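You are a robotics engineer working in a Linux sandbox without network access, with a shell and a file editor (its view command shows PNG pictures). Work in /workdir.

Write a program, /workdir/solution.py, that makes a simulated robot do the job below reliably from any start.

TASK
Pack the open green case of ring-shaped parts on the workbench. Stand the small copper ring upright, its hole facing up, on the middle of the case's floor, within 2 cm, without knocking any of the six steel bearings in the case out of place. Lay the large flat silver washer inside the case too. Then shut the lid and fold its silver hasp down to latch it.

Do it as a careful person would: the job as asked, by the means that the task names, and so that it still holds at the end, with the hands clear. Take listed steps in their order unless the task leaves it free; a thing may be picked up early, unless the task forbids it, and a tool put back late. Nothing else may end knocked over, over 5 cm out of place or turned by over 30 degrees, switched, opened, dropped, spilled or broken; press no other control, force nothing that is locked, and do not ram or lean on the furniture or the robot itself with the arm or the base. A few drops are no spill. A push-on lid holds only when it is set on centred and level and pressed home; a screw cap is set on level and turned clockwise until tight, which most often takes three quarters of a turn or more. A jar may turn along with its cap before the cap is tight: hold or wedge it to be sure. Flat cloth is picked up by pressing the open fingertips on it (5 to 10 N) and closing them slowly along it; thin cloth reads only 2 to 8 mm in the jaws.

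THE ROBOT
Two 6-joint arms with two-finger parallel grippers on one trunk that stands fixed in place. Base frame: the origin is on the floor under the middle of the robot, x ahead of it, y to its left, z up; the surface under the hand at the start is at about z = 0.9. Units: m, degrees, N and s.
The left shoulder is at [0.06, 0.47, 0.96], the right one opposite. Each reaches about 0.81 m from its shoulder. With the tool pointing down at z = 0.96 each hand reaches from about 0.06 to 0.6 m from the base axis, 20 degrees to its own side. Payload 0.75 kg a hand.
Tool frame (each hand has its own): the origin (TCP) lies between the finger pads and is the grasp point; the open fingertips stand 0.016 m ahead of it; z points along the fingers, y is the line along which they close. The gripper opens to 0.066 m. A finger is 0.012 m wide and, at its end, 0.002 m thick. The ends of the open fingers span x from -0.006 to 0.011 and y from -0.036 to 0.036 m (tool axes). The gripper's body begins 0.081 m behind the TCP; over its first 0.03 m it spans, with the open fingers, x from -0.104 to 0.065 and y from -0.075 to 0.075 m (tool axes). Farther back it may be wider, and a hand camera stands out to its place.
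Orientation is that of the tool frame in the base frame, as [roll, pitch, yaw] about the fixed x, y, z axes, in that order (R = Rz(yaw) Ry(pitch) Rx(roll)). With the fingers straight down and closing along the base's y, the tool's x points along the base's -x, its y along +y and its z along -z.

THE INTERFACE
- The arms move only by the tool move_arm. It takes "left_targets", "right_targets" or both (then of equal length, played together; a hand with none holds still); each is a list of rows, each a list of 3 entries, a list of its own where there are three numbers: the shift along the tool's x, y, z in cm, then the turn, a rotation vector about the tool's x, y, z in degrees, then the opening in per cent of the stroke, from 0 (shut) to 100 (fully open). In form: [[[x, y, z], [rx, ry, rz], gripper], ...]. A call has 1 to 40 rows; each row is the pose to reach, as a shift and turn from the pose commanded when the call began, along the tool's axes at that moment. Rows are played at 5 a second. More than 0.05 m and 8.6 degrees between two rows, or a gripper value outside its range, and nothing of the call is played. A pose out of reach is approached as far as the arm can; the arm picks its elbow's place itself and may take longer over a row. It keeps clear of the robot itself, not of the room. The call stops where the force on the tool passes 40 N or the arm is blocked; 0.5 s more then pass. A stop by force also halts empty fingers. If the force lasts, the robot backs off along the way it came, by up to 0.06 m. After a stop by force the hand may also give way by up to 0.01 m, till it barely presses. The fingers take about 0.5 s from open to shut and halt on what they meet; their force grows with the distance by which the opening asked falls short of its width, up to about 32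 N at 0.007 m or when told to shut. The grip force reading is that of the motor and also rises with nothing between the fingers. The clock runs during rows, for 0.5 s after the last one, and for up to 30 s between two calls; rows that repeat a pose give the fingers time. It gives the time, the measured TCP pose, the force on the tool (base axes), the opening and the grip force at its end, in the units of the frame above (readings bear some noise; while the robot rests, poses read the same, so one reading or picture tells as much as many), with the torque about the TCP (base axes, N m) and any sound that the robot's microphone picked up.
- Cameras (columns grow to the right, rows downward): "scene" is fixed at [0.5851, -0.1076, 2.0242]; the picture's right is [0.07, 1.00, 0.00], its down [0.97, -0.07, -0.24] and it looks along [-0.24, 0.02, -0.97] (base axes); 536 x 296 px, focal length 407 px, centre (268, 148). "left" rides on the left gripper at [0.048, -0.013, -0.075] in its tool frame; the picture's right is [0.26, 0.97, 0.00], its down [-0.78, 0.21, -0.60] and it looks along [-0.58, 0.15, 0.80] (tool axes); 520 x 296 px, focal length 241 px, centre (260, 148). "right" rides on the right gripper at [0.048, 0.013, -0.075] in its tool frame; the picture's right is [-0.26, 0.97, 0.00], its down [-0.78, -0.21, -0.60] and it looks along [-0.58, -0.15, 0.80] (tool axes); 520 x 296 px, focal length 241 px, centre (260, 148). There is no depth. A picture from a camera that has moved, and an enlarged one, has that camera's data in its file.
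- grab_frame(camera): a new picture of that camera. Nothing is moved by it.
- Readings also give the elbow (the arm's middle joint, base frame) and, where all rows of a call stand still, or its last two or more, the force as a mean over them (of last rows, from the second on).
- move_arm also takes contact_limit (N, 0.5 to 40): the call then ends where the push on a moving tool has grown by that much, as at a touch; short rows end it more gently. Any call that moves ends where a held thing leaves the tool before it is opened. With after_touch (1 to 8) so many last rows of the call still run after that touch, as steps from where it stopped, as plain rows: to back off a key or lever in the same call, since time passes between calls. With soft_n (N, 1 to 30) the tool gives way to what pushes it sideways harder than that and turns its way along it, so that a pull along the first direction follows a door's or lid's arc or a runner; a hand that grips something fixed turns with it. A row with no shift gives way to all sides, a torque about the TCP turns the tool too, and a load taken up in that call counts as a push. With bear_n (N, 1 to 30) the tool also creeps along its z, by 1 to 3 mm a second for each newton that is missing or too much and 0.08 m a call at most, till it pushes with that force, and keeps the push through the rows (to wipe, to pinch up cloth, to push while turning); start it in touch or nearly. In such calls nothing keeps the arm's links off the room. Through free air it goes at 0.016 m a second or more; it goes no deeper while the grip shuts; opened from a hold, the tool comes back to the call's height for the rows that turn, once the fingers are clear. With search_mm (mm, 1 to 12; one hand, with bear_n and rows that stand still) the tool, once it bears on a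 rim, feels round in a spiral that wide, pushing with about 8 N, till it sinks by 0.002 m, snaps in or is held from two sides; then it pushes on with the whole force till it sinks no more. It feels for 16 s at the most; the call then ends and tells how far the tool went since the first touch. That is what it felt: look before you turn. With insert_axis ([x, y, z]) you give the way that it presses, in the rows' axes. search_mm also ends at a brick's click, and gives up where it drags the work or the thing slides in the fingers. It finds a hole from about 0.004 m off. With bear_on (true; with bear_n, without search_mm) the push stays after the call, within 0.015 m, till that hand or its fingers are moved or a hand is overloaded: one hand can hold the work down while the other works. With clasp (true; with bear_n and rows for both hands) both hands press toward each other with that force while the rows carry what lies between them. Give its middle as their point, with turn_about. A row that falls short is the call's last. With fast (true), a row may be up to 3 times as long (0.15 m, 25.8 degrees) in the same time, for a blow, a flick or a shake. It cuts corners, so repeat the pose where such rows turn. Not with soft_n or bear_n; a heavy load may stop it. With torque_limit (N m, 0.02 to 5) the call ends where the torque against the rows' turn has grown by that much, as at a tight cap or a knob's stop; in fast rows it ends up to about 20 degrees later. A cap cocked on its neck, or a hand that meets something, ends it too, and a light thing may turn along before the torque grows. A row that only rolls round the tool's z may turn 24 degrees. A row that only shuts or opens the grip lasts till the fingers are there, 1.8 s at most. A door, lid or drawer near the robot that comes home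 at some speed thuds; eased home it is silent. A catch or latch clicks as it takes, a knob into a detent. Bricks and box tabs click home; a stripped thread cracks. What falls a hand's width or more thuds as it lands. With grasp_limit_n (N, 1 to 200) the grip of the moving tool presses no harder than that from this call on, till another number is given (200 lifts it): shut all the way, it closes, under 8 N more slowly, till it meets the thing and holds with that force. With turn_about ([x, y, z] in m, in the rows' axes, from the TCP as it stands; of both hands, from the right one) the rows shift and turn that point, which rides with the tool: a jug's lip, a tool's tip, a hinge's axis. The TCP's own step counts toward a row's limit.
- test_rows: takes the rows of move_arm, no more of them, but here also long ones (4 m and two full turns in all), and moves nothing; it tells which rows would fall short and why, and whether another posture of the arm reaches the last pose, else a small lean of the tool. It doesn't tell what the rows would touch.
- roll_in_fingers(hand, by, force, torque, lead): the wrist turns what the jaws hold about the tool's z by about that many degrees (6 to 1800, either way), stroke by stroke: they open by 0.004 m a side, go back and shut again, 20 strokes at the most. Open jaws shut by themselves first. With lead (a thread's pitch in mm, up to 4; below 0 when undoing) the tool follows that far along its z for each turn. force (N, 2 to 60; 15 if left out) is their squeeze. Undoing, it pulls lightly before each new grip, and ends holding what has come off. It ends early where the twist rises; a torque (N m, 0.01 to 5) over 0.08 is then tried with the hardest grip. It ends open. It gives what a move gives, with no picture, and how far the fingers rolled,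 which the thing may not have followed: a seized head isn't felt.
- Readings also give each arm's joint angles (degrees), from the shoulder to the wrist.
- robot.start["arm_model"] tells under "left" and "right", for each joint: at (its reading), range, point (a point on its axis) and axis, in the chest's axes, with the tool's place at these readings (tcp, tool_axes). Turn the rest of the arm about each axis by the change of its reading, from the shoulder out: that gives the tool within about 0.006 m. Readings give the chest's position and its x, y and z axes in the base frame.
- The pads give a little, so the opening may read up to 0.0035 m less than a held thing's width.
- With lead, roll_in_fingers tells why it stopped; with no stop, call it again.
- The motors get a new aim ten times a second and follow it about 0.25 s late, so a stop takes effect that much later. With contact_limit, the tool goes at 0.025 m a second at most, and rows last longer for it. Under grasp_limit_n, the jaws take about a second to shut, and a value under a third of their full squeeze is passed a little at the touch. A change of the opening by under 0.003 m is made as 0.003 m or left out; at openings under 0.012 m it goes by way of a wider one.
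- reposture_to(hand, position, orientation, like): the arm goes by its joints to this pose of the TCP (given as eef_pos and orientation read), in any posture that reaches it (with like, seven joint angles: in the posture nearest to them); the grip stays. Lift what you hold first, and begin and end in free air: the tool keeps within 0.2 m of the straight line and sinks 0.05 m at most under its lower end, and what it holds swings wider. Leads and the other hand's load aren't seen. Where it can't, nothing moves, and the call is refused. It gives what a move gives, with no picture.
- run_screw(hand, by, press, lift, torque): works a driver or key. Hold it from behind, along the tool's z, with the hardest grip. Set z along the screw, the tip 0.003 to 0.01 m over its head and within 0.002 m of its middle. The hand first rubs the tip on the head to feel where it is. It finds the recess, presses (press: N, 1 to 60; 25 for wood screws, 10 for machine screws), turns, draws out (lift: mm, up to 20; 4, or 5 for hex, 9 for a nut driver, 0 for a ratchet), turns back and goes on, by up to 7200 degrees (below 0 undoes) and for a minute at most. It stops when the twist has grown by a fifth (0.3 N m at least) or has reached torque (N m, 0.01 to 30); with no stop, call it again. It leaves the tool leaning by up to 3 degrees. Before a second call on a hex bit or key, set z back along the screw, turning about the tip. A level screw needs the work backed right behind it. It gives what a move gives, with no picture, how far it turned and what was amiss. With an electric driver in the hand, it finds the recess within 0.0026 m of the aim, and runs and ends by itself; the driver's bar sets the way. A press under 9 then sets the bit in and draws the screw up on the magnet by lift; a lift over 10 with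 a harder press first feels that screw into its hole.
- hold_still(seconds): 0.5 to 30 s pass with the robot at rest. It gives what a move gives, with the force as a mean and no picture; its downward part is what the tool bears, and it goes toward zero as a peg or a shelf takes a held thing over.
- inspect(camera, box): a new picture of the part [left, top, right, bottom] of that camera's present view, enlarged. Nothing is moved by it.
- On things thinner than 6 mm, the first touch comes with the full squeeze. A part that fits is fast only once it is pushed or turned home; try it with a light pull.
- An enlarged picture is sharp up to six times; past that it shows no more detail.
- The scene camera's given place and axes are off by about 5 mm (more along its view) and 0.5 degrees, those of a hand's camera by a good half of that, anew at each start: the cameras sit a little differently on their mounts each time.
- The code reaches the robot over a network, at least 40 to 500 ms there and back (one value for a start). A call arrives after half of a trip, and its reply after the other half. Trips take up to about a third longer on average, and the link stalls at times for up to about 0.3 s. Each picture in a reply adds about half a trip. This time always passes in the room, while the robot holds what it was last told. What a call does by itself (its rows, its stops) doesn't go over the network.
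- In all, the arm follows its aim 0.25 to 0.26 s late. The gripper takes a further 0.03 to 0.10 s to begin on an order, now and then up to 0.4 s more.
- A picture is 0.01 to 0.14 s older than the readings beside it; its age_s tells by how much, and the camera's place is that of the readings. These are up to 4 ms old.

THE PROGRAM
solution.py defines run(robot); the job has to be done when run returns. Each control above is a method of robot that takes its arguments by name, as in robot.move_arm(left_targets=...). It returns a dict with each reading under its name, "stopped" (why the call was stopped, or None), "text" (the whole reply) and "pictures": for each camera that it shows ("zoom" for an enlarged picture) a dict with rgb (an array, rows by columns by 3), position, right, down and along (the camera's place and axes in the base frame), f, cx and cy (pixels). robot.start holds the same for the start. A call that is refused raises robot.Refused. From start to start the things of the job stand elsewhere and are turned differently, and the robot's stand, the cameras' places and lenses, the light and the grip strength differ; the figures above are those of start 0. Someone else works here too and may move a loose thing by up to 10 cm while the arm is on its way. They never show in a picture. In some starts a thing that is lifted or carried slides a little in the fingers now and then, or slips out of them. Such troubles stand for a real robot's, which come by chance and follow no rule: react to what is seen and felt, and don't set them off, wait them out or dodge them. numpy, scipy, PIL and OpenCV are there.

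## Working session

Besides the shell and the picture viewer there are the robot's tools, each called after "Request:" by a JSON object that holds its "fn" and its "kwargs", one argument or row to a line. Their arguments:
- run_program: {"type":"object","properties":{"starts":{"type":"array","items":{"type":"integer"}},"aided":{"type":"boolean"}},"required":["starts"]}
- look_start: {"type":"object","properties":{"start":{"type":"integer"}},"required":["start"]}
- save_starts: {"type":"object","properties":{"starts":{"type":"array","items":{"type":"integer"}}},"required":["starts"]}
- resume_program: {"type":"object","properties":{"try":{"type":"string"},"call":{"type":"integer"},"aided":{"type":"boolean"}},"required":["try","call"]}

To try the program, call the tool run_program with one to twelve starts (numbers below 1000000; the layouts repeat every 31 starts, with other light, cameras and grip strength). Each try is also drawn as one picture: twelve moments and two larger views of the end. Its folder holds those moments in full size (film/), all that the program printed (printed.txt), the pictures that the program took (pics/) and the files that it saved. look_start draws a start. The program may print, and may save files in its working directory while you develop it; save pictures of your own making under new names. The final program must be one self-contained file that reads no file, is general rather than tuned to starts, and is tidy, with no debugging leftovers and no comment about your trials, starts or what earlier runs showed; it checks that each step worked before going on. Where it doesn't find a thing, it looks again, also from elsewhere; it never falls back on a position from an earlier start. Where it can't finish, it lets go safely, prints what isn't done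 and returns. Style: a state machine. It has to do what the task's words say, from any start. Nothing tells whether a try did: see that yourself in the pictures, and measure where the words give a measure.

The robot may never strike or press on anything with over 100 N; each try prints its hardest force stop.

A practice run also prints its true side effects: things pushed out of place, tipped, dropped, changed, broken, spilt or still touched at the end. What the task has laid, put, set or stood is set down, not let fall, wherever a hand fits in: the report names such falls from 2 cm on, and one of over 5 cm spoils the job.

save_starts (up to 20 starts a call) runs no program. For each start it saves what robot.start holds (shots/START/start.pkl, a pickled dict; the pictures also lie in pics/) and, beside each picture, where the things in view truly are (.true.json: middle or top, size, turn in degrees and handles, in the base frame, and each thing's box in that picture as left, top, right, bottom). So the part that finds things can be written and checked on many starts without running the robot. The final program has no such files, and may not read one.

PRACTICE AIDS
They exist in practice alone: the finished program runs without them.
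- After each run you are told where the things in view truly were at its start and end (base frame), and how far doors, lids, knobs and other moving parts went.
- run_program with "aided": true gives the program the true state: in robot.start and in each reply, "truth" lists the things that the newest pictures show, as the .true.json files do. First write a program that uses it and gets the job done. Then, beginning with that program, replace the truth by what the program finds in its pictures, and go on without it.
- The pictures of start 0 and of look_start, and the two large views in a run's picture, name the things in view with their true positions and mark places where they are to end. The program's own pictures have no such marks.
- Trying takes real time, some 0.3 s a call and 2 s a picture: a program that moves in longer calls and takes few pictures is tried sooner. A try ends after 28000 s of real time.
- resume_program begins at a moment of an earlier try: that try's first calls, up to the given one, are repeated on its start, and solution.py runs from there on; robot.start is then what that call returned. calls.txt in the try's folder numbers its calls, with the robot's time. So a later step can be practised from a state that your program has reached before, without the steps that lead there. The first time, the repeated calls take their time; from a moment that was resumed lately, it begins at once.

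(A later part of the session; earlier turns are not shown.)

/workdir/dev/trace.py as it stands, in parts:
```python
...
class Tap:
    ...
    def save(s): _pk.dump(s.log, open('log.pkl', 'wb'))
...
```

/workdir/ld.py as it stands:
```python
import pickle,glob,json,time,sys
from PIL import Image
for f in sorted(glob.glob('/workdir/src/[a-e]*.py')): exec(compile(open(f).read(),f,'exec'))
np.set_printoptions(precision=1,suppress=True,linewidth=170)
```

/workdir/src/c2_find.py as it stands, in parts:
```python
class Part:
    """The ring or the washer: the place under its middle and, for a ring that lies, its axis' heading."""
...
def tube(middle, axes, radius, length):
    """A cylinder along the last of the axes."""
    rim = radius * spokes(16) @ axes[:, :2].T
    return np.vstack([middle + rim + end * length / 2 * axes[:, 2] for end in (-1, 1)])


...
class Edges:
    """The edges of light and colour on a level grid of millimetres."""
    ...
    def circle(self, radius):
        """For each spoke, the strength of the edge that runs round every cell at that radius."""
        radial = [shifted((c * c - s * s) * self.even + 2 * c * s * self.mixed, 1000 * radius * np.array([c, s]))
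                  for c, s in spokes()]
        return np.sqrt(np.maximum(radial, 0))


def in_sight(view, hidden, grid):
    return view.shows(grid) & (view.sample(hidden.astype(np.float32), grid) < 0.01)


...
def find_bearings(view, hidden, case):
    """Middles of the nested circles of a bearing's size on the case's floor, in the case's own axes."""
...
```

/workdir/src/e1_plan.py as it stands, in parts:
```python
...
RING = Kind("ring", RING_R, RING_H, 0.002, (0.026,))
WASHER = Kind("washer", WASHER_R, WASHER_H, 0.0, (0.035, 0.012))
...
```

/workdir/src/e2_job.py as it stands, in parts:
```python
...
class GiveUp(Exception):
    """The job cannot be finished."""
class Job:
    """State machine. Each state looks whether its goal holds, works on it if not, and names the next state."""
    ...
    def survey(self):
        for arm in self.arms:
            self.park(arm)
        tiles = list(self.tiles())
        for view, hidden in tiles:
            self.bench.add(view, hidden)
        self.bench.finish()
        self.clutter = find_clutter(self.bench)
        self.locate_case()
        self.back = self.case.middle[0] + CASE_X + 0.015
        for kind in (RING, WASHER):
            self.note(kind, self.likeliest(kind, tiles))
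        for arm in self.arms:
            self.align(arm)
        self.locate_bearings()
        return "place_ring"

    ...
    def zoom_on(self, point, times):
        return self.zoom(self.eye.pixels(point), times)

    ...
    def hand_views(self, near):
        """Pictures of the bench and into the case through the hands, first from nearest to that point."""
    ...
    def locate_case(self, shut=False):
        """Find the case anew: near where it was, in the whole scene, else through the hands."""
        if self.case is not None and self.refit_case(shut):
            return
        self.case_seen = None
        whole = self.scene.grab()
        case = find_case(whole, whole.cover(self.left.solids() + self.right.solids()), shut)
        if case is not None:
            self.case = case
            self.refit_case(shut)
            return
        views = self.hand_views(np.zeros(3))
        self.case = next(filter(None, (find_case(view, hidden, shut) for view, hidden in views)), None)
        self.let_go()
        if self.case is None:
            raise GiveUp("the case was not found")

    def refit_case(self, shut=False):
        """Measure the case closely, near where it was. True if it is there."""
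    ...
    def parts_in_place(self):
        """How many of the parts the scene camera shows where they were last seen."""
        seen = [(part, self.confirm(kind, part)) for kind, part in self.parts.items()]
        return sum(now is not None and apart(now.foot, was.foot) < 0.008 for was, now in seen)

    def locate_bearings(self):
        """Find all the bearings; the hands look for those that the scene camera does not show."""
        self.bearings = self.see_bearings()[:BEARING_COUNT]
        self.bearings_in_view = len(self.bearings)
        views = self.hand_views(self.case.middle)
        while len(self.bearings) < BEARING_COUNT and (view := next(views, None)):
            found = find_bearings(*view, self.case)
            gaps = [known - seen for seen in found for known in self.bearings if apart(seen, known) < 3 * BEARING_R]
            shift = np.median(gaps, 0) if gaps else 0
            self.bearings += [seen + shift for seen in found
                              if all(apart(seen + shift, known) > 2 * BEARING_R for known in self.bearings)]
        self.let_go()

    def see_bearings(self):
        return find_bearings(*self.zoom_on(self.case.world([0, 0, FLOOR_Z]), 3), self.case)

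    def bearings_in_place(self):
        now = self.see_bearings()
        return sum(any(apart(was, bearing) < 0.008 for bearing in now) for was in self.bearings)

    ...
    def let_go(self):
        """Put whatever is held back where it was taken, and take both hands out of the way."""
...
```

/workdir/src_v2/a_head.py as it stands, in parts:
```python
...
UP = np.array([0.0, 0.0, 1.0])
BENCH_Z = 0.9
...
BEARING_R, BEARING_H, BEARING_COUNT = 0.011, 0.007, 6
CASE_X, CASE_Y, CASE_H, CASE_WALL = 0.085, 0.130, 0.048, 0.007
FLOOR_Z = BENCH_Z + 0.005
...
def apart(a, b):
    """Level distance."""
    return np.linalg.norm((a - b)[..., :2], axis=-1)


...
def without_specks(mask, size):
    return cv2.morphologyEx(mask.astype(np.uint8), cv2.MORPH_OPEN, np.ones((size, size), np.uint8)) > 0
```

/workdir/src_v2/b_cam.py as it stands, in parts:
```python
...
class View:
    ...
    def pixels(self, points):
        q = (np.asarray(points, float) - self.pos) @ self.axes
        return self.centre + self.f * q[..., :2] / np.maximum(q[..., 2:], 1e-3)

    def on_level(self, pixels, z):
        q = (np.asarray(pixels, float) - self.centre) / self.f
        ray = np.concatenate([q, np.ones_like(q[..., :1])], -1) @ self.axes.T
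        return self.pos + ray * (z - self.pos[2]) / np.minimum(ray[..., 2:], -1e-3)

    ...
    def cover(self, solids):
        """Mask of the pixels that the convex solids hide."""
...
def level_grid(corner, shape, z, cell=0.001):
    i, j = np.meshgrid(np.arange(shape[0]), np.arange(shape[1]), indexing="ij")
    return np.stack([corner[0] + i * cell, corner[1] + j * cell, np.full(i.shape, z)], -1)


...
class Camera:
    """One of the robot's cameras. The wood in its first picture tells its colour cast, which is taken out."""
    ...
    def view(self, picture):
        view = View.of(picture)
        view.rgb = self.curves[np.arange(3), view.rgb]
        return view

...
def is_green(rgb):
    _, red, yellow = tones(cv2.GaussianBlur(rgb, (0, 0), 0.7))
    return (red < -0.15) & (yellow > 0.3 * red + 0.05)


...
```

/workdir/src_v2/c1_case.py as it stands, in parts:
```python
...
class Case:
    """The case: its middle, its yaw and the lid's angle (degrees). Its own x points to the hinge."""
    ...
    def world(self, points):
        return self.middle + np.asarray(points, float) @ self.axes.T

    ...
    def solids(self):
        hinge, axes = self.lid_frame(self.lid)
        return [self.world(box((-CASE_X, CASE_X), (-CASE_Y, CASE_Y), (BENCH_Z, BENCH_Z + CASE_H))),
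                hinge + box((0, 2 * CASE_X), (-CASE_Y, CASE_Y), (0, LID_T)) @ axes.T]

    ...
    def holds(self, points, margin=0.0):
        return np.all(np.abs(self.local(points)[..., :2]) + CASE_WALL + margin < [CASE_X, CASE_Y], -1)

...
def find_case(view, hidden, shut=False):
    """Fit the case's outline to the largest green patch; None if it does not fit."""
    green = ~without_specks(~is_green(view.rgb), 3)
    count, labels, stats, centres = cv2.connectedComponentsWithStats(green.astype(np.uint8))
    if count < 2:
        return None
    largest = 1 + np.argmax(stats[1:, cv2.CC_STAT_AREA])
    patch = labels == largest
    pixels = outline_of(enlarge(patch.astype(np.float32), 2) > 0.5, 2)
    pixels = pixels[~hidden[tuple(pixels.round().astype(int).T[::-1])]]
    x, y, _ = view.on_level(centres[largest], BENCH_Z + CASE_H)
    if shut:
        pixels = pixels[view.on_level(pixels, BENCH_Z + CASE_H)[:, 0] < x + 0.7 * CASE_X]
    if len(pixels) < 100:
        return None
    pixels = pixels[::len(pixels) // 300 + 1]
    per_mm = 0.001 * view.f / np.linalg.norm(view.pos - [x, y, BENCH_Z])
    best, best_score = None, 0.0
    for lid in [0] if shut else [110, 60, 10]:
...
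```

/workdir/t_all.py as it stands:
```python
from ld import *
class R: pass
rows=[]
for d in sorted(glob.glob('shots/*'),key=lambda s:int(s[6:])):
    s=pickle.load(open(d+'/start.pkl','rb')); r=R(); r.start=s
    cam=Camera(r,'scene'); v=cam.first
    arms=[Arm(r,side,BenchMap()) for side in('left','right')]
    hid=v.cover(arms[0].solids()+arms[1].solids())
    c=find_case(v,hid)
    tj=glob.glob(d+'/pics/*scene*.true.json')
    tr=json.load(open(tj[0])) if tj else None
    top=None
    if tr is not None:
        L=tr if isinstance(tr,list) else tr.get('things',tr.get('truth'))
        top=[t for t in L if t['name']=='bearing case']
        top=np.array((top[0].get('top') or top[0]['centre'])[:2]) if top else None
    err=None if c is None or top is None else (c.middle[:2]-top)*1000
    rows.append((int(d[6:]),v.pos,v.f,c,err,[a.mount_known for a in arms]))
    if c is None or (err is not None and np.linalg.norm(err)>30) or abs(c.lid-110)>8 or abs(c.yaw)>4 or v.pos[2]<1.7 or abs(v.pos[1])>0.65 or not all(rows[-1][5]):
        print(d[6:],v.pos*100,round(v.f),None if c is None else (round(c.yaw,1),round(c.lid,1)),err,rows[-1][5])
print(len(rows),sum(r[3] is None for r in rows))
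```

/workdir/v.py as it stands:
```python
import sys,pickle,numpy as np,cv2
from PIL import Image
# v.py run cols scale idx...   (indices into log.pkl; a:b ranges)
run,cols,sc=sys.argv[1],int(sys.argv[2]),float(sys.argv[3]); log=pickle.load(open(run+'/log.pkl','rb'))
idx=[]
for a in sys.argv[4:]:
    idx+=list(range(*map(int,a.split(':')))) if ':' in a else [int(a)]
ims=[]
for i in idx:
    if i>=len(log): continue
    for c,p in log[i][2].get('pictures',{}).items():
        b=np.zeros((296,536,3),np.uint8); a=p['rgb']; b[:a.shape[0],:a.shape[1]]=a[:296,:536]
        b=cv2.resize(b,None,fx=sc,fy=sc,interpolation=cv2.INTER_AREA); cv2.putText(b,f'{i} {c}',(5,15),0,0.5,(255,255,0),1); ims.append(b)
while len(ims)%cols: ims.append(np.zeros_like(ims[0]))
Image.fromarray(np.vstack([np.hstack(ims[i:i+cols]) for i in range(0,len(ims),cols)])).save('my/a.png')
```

View /workdir/my/b.png

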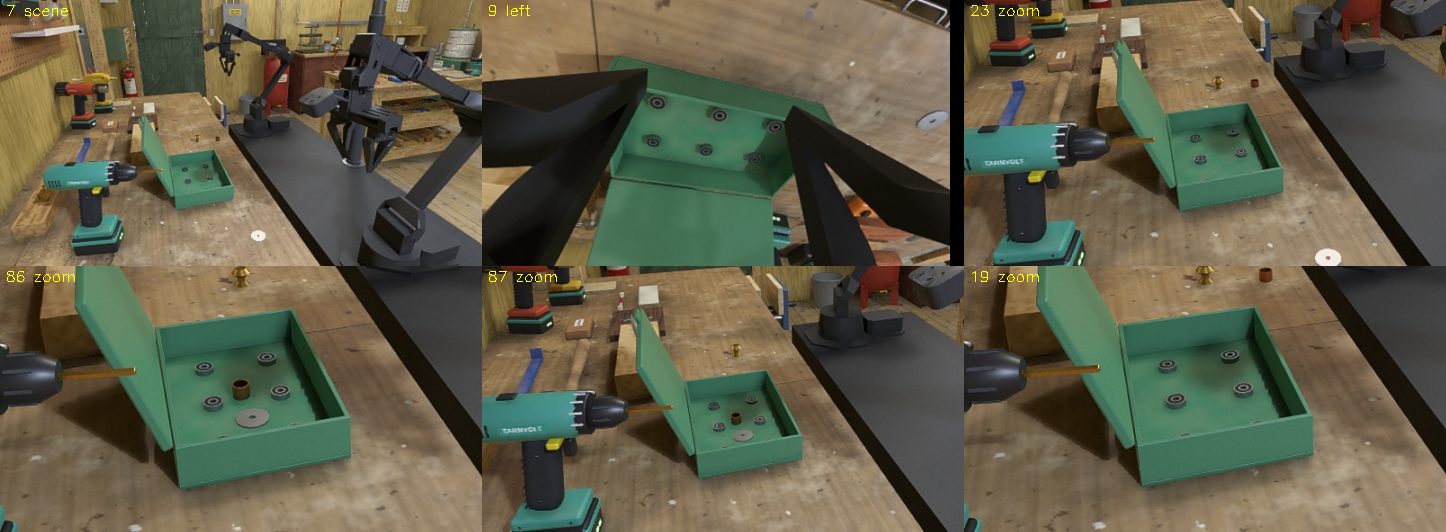

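View /workdir/my/a.png

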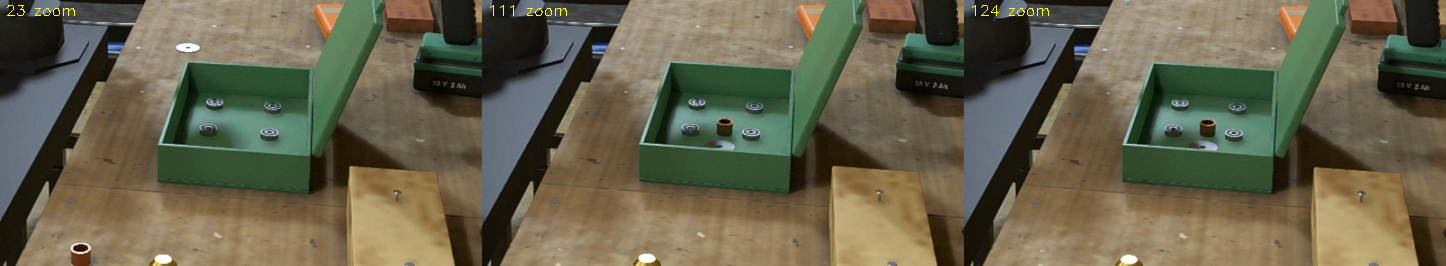

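```bash
cd /workdir && python - <<'E'
def sub(path, old, new):
    s=open(path).read(); assert s.count(old)==1,(path,old,s.count(old)); open(path,'w').write(s.replace(old,new))
J='src/e2_job.py'; C='src/c1_case.py'
sub(C,'''    """Fit the case's outline to the largest green patch; None if it does not fit."""
    green = ~without_specks(~is_green(view.rgb), 3)
    count, labels, stats, centres = cv2.connectedComponentsWithStats(green.astype(np.uint8))
    if count < 2:
        return None
    largest = 1 + np.argmax(stats[1:, cv2.CC_STAT_AREA])
    patch = labels == largest
    pixels''','''    """The case in the largest green patch that has its outline, or None."""
    green = ~without_specks(~is_green(view.rgb), 3)
    _, labels, stats, _ = cv2.connectedComponentsWithStats(green.astype(np.uint8))
    areas = stats[1:, cv2.CC_STAT_AREA]
    patches = [labels == 1 + i for i in np.argsort(-areas)[:3] if areas[i] > areas.max() / 4]
    return next(filter(None, (fit_case(view, hidden, patch, shut) for patch in patches)), None)


def fit_case(view, hidden, patch, shut):
    """Fit the case's outline to the patch; None if it does not fit."""
    pixels''')
sub(C,'view.on_level(centres[largest], BENCH_Z + CASE_H)','view.on_level(np.argwhere(patch).mean(0)[::-1], BENCH_Z + CASE_H)')
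sub(J,'''        self.locate_case()
        if self.case.lid < 30 or self.bearings_in_place() < self.bearings_in_view / 2:
            return "latch"
        packed = self.parts_in_place()
''','''        """The lid counts as shut if its outline says so, or if it hides what was seen in the case."""
        self.locate_case()
        packed = self.parts_in_place()
        if self.case.lid < 30 or not packed and self.bearings_in_place() < self.bearings_in_view / 2:
            return "latch"
''')
sub(J,'''        if self.case is None:
            raise GiveUp("the case was not found")
''','''        if self.case is None:
            raise GiveUp("the case was not found")
        self.refit_case(shut)
''')
sub(J,'''        case = find_case(whole, whole.cover(self.left.solids() + self.right.solids()), shut)
        if case is not None:
            self.case = case
            self.refit_case(shut)
            return
        views = self.hand_views(np.zeros(3))
        self.case = next(filter(None, (find_case(view, hidden, shut) for view, hidden in views)), None)
        self.let_go()
        if self.case is None:
            raise GiveUp("the case was not found")
        self.refit_case(shut)
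''','''        case = find_case(whole, whole.cover(self.left.solids() + self.right.solids()), shut)
        if case is None:
            case = next(filter(None, (find_case(*view, shut) for view in self.hand_views(np.zeros(3)))), None)
            self.let_go()
        if case is None:
            raise GiveUp("the case was not found")
        self.case = case
        self.refit_case(shut)
''')
sub(J,'''        self.bearings = self.see_bearings()[:BEARING_COUNT]
''','''        self.bearings = self.see_bearings()[:BEARING_COUNT]
''')
sub(J,'''            found = find_bearings(*view, self.case)
            gaps = [known - seen for seen in found for known in self.bearings if apart(seen, known) < 3 * BEARING_R]
            shift = np.median(gaps, 0) if gaps else 0
            self.bearings += [seen + shift for seen in found
                              if all(apart(seen + shift, known) > 2 * BEARING_R for known in self.bearings)]
        self.let_go()

    def see_bearings(self):
        return find_bearings(*self.zoom_on(self.case.world([0, 0, FLOOR_Z]), 3), self.case)

    def bearings_in_place(self):
        now = self.see_bearings()
''','''            self.bearings += [seen for seen in self.see_bearings(*view)
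                              if all(apart(seen, known) > 2 * BEARING_R for known in self.bearings)]
        self.let_go()

    def see_bearings(self, view, hidden):
        """The bearings in the picture, shifted as a whole onto those that are known."""
        parts = [tube(part.foot + UP * kind.height / 2, np.eye(3), kind.radius + 0.003, kind.height + 0.004)
                 for kind, part in self.parts.items()]
        found = find_bearings(view, hidden | view.cover(parts), self.case)
        gaps = [known - seen for seen in found for known in self.bearings if apart(seen, known) < 3 * BEARING_R]
        return [seen + (np.median(gaps, 0) if len(gaps) > 1 else 0) for seen in found]

    def look_into_case(self):
        return self.zoom_on(self.case.world([0, 0, FLOOR_Z]), 3)

    def bearings_in_place(self):
        now = self.see_bearings(*self.look_into_case())
''')
sub(J,'self.bearings = self.see_bearings()[:BEARING_COUNT]','self.bearings = self.see_bearings(*self.look_into_case())[:BEARING_COUNT]')
E
python t_all.py | tail -8
cat > t_b4.py <<'E'
from ld import *
import re
# replay the bearing checks of logged runs with the parts masked
class R: pass
for run in sorted(glob.glob('runs/04[0-2]*')):
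    log=pickle.load(open(run+'/log.pkl','rb')); r=R(); r.start=log[0][2]; cam=Camera(r,'scene')
    j=Job.__new__(Job); j.parts={}; j.bearings=[]; out=[]
    for l in open(run+'/trace.txt'):
        w=l.split()
        if len(w)<4: continue
        if w[2]=='find_case' and w[3]!='None':
            a=list(map(float,re.findall(r'-?\d+\.?\d*',l.split('Case(')[1]))); j.case=Case(a[0]/1e3,a[1]/1e3,a[2],a[3])
        if w[2]=='sightings' and 'Part' in l:
            a=list(map(float,re.findall(r'-?\d+\.?\d*',l.split('Part(')[1])))[:3]; j.parts[RING if w[3]=='ring' else WASHER]=Part(np.array(a)/1e3)
        if w[2]=='find_bearings' and 'zoom' in log[int(w[0])][2]['pictures']:
            v=cam.view(log[int(w[0])][2]['pictures']['zoom']); now=j.see_bearings(v,np.zeros(v.rgb.shape[:2],bool))
            if not j.bearings: j.bearings=now[:6]
            out.append('%d/%d'%(sum(any(apart(was,b)<0.008 for b in now) for was in j.bearings),len(now)))
    print(run[5:],out)
E
python t_b4.py
```

```text
3777 [ -6.7 -61.7 167.9] 337 (np.float64(-0.2), np.float64(110.2)) [15.3 11.4] [True, True]
73205 [ 34.5 -88.9 138.3] 361 (np.float64(-1.4), np.float64(110.2)) [ -4.8 -11.8] [True, True]
91093 [ 52.5  16.5 202.8] 385 (np.float64(0.4), np.float64(108.7)) [2.5 0.1] [False, True]
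100003 [ 54.7 -66.4 176.5] 330 (np.float64(-0.7), np.float64(108.7)) [-11.6   3.1] [False, True]
123456 [  52.9 -120.7  149.5] 407 (np.float64(-1.6), np.float64(106.9)) [12.9 -1.7] [True, True]
161803 [ 55.   85.7 140.3] 313 (np.float64(1.2), np.float64(107.5)) [ 5.7 12.7] [True, True]
345678 [  4.5 -13.2 200.5] 354 (np.float64(-0.4), np.float64(107.1)) [-3.5  3.5] [False, True]
151 0
040_start1001 ['6/6', '6/6', '6/6']
040_start10010 ['6/6', '6/6', '6/6', '0/1']
040_start44721 ['6/6', '6/6', '6/6', '0/1']
040_start51 ['6/6', '6/6', '6/6']
040_start654321 ['6/6', '6/6', '6/6']
040_start73205 ['4/4', '4/4', '3/4', '4/4', '3/4', '0/0']
040_start79 ['6/6', '6/6', '6/6', '0/1']
040_start80 ['6/6', '6/6', '6/6']
041_start100003 ['6/6', '6/6', '6/6', '0/1']
041_start123456 ['4/4']
041_start1517 ['6/6', '6/6', '6/6', '0/1']
041_start161803 ['4/4', '4/4', '4/4', '0/1']
041_start345678 ['6/6', '6/6', '6/6', '0/1']
041_start3777 ['6/6', '6/6', '6/6']
041_start90 ['6/6', '6/6', '6/6', '0/2']
041_start91093 ['6/6', '6/6', '6/6']
042_start123456 ['4/4', '4/4', '4/4', '4/4']
042_start161803 ['4/4', '4/4', '4/4', '4/4', '4/4', '4/4']
042_start310000 ['6/6', '6/6', '6/6']
042_start310001 ['6/6', '6/6', '6/6', '0/1']
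042_start310002 ['6/6', '6/6', '6/6', '0/1']
042_start310003 ['6/6', '6/6', '6/6', '0/1']
042_start310005 ['6/6', '6/6', '6/6', '2/3']
042_start310006 ['6/6', '6/6', '6/6']
042_start310011 ['6/6', '6/6', '6/6', '0/1']
042_start310012 ['6/6', '6/6', '6/6', '0/1']
042_start310016 ['6/6', '6/6', '6/6']
042_start345678 ['6/6', '6/6', '6/6', '0/1']
```

```bash
cd /workdir && cat > t_b5.py <<'E'
from ld import *
import re
class R: pass
def scores(view, hidden, case):
    local = level_grid((-CASE_X, -CASE_Y), (int(2000 * CASE_X), int(2000 * CASE_Y)), FLOOR_Z + BEARING_H)
    grid = case.world(local)
    over_wall = case.holds(view.on_level(view.pixels(grid), BENCH_Z + CASE_H))
    edges = Edges(view, grid, in_sight(view, hidden, grid) & case.holds(grid) & over_wall)
    rings = np.mean([edges.circle(share * BEARING_R) for share in (0.4, 0.6, 0.8, 1.0)], 0)
    score = np.sort(rings, 0)[2:10].mean(0) * case.holds(grid, 0.7 * BEARING_R)
    o=[]
    for _ in range(8):
        b=local[np.unravel_index(np.argmax(score), score.shape)]; o.append((int(score.max()*1000),(b[:2]*1000).round().astype(int).tolist())); score[apart(local, b) < 2 * BEARING_R] = 0
    return o
for run in sorted(glob.glob('runs/04[0-2]*')):
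    log=pickle.load(open(run+'/log.pkl','rb')); r=R(); r.start=log[0][2]; cam=Camera(r,'scene'); out=[]
    for l in open(run+'/trace.txt'):
        w=l.split()
        if len(w)<4: continue
        if w[2]=='find_case' and w[3]!='None':
            a=list(map(float,re.findall(r'-?\d+\.?\d*',l.split('Case(')[1]))); case=Case(a[0]/1e3,a[1]/1e3,a[2],a[3])
        if w[2]=='find_bearings' and 'zoom' in log[int(w[0])][2]['pictures']:
            v=cam.view(log[int(w[0])][2]['pictures']['zoom']); out.append((w[0],scores(v,np.zeros(v.rgb.shape[:2],bool),case)))
    print(run[5:],[s for s,_ in out[0][1]],'|',out[-1][0],out[-1][1][:3] if out[-1][1][2][0]<80 else '')
E
python t_b5.py
```

```text
040_start1001 [333, 332, 327, 318, 310, 307, 13, 12] | 65 
040_start10010 [341, 340, 333, 331, 318, 314, 13, 13] | 84 [(138, [0, -33]), (133, [0, 45]), (79, [2, 0])]
040_start44721 [253, 245, 241, 233, 232, 206, 15, 14] | 100 [(108, [16, -29]), (100, [15, 50]), (64, [17, 7])]
040_start51 [336, 330, 324, 320, 319, 302, 20, 18] | 70 
040_start654321 [307, 307, 304, 282, 274, 247, 15, 13] | 83 
040_start73205 [122, 89, 76, 68, 33, 22, 20, 12] | 131 [(29, [7, 59]), (27, [10, 98]), (6, [-8, 111])]
040_start79 [261, 244, 240, 230, 221, 211, 13, 12] | 105 [(103, [16, 42]), (102, [16, -36]), (64, [19, -4])]
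040_start80 [342, 336, 328, 328, 327, 310, 14, 13] | 82 
041_start100003 [268, 263, 220, 189, 185, 175, 21, 16] | 95 [(94, [-6, 8]), (86, [-7, 88]), (62, [-2, 45])]
041_start123456 [88, 77, 67, 61, 14, 12, 11, 11] | 21 [(88, [32, -3]), (77, [-42, -7]), (67, [-43, 73])]
041_start1517 [360, 356, 356, 356, 345, 329, 24, 17] | 118 
041_start161803 [147, 146, 141, 118, 24, 23, 21, 19] | 87 [(56, [-11, -32]), (52, [-4, -75]), (44, [-9, -114])]
041_start345678 [244, 236, 235, 229, 219, 202, 15, 14] | 111 [(111, [15, -25]), (105, [16, 53]), (68, [18, 7])]
041_start3777 [206, 194, 190, 166, 162, 132, 14, 13] | 99 
041_start90 [383, 378, 378, 378, 378, 335, 17, 11] | 96 
041_start91093 [340, 333, 332, 331, 330, 322, 11, 11] | 105 
042_start123456 [86, 66, 62, 59, 14, 11, 11, 10] | 124 [(260, [-2, 23]), (96, [33, -3]), (78, [2, -11])]
042_start161803 [147, 146, 141, 117, 24, 24, 21, 19] | 118 
042_start310000 [381, 368, 365, 364, 361, 357, 22, 12] | 68 
042_start310001 [294, 284, 278, 276, 268, 259, 17, 17] | 107 
042_start310002 [340, 332, 330, 329, 327, 315, 13, 12] | 83 
042_start310003 [389, 386, 379, 361, 359, 356, 33, 16] | 117 
042_start310005 [294, 292, 291, 283, 281, 257, 14, 13] | 127 
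042_start310006 [359, 357, 356, 351, 346, 345, 14, 13] | 68 
042_start310011 [259, 256, 256, 251, 244, 229, 16, 12] | 82 [(109, [16, 52]), (108, [16, -27]), (63, [19, 7])]
042_start310012 [336, 326, 317, 312, 308, 298, 19, 18] | 100 [(135, [-4, -21]), (129, [-5, 59]), (79, [-2, 13])]
042_start310016 [357, 346, 336, 334, 320, 319, 30, 18] | 86 
042_start345678 [245, 234, 234, 229, 220, 202, 15, 14] | 83 [(109, [16, -26]), (106, [15, 53]), (64, [18, 7])]
```

```bash
cd /workdir && python v.py runs/042_start310005 3 0.9 126 127; cp my/a.png my/b.png; python v.py runs/042_start310012 3 0.9 99 100; python - <<'E'
from PIL import Image
import numpy as np
Image.fromarray(np.vstack([np.array(Image.open('/workdir/my/'+f)) for f in('b.png','a.png')])).save('/workdir/my/a.png')
E
```

```text
(no output)
```

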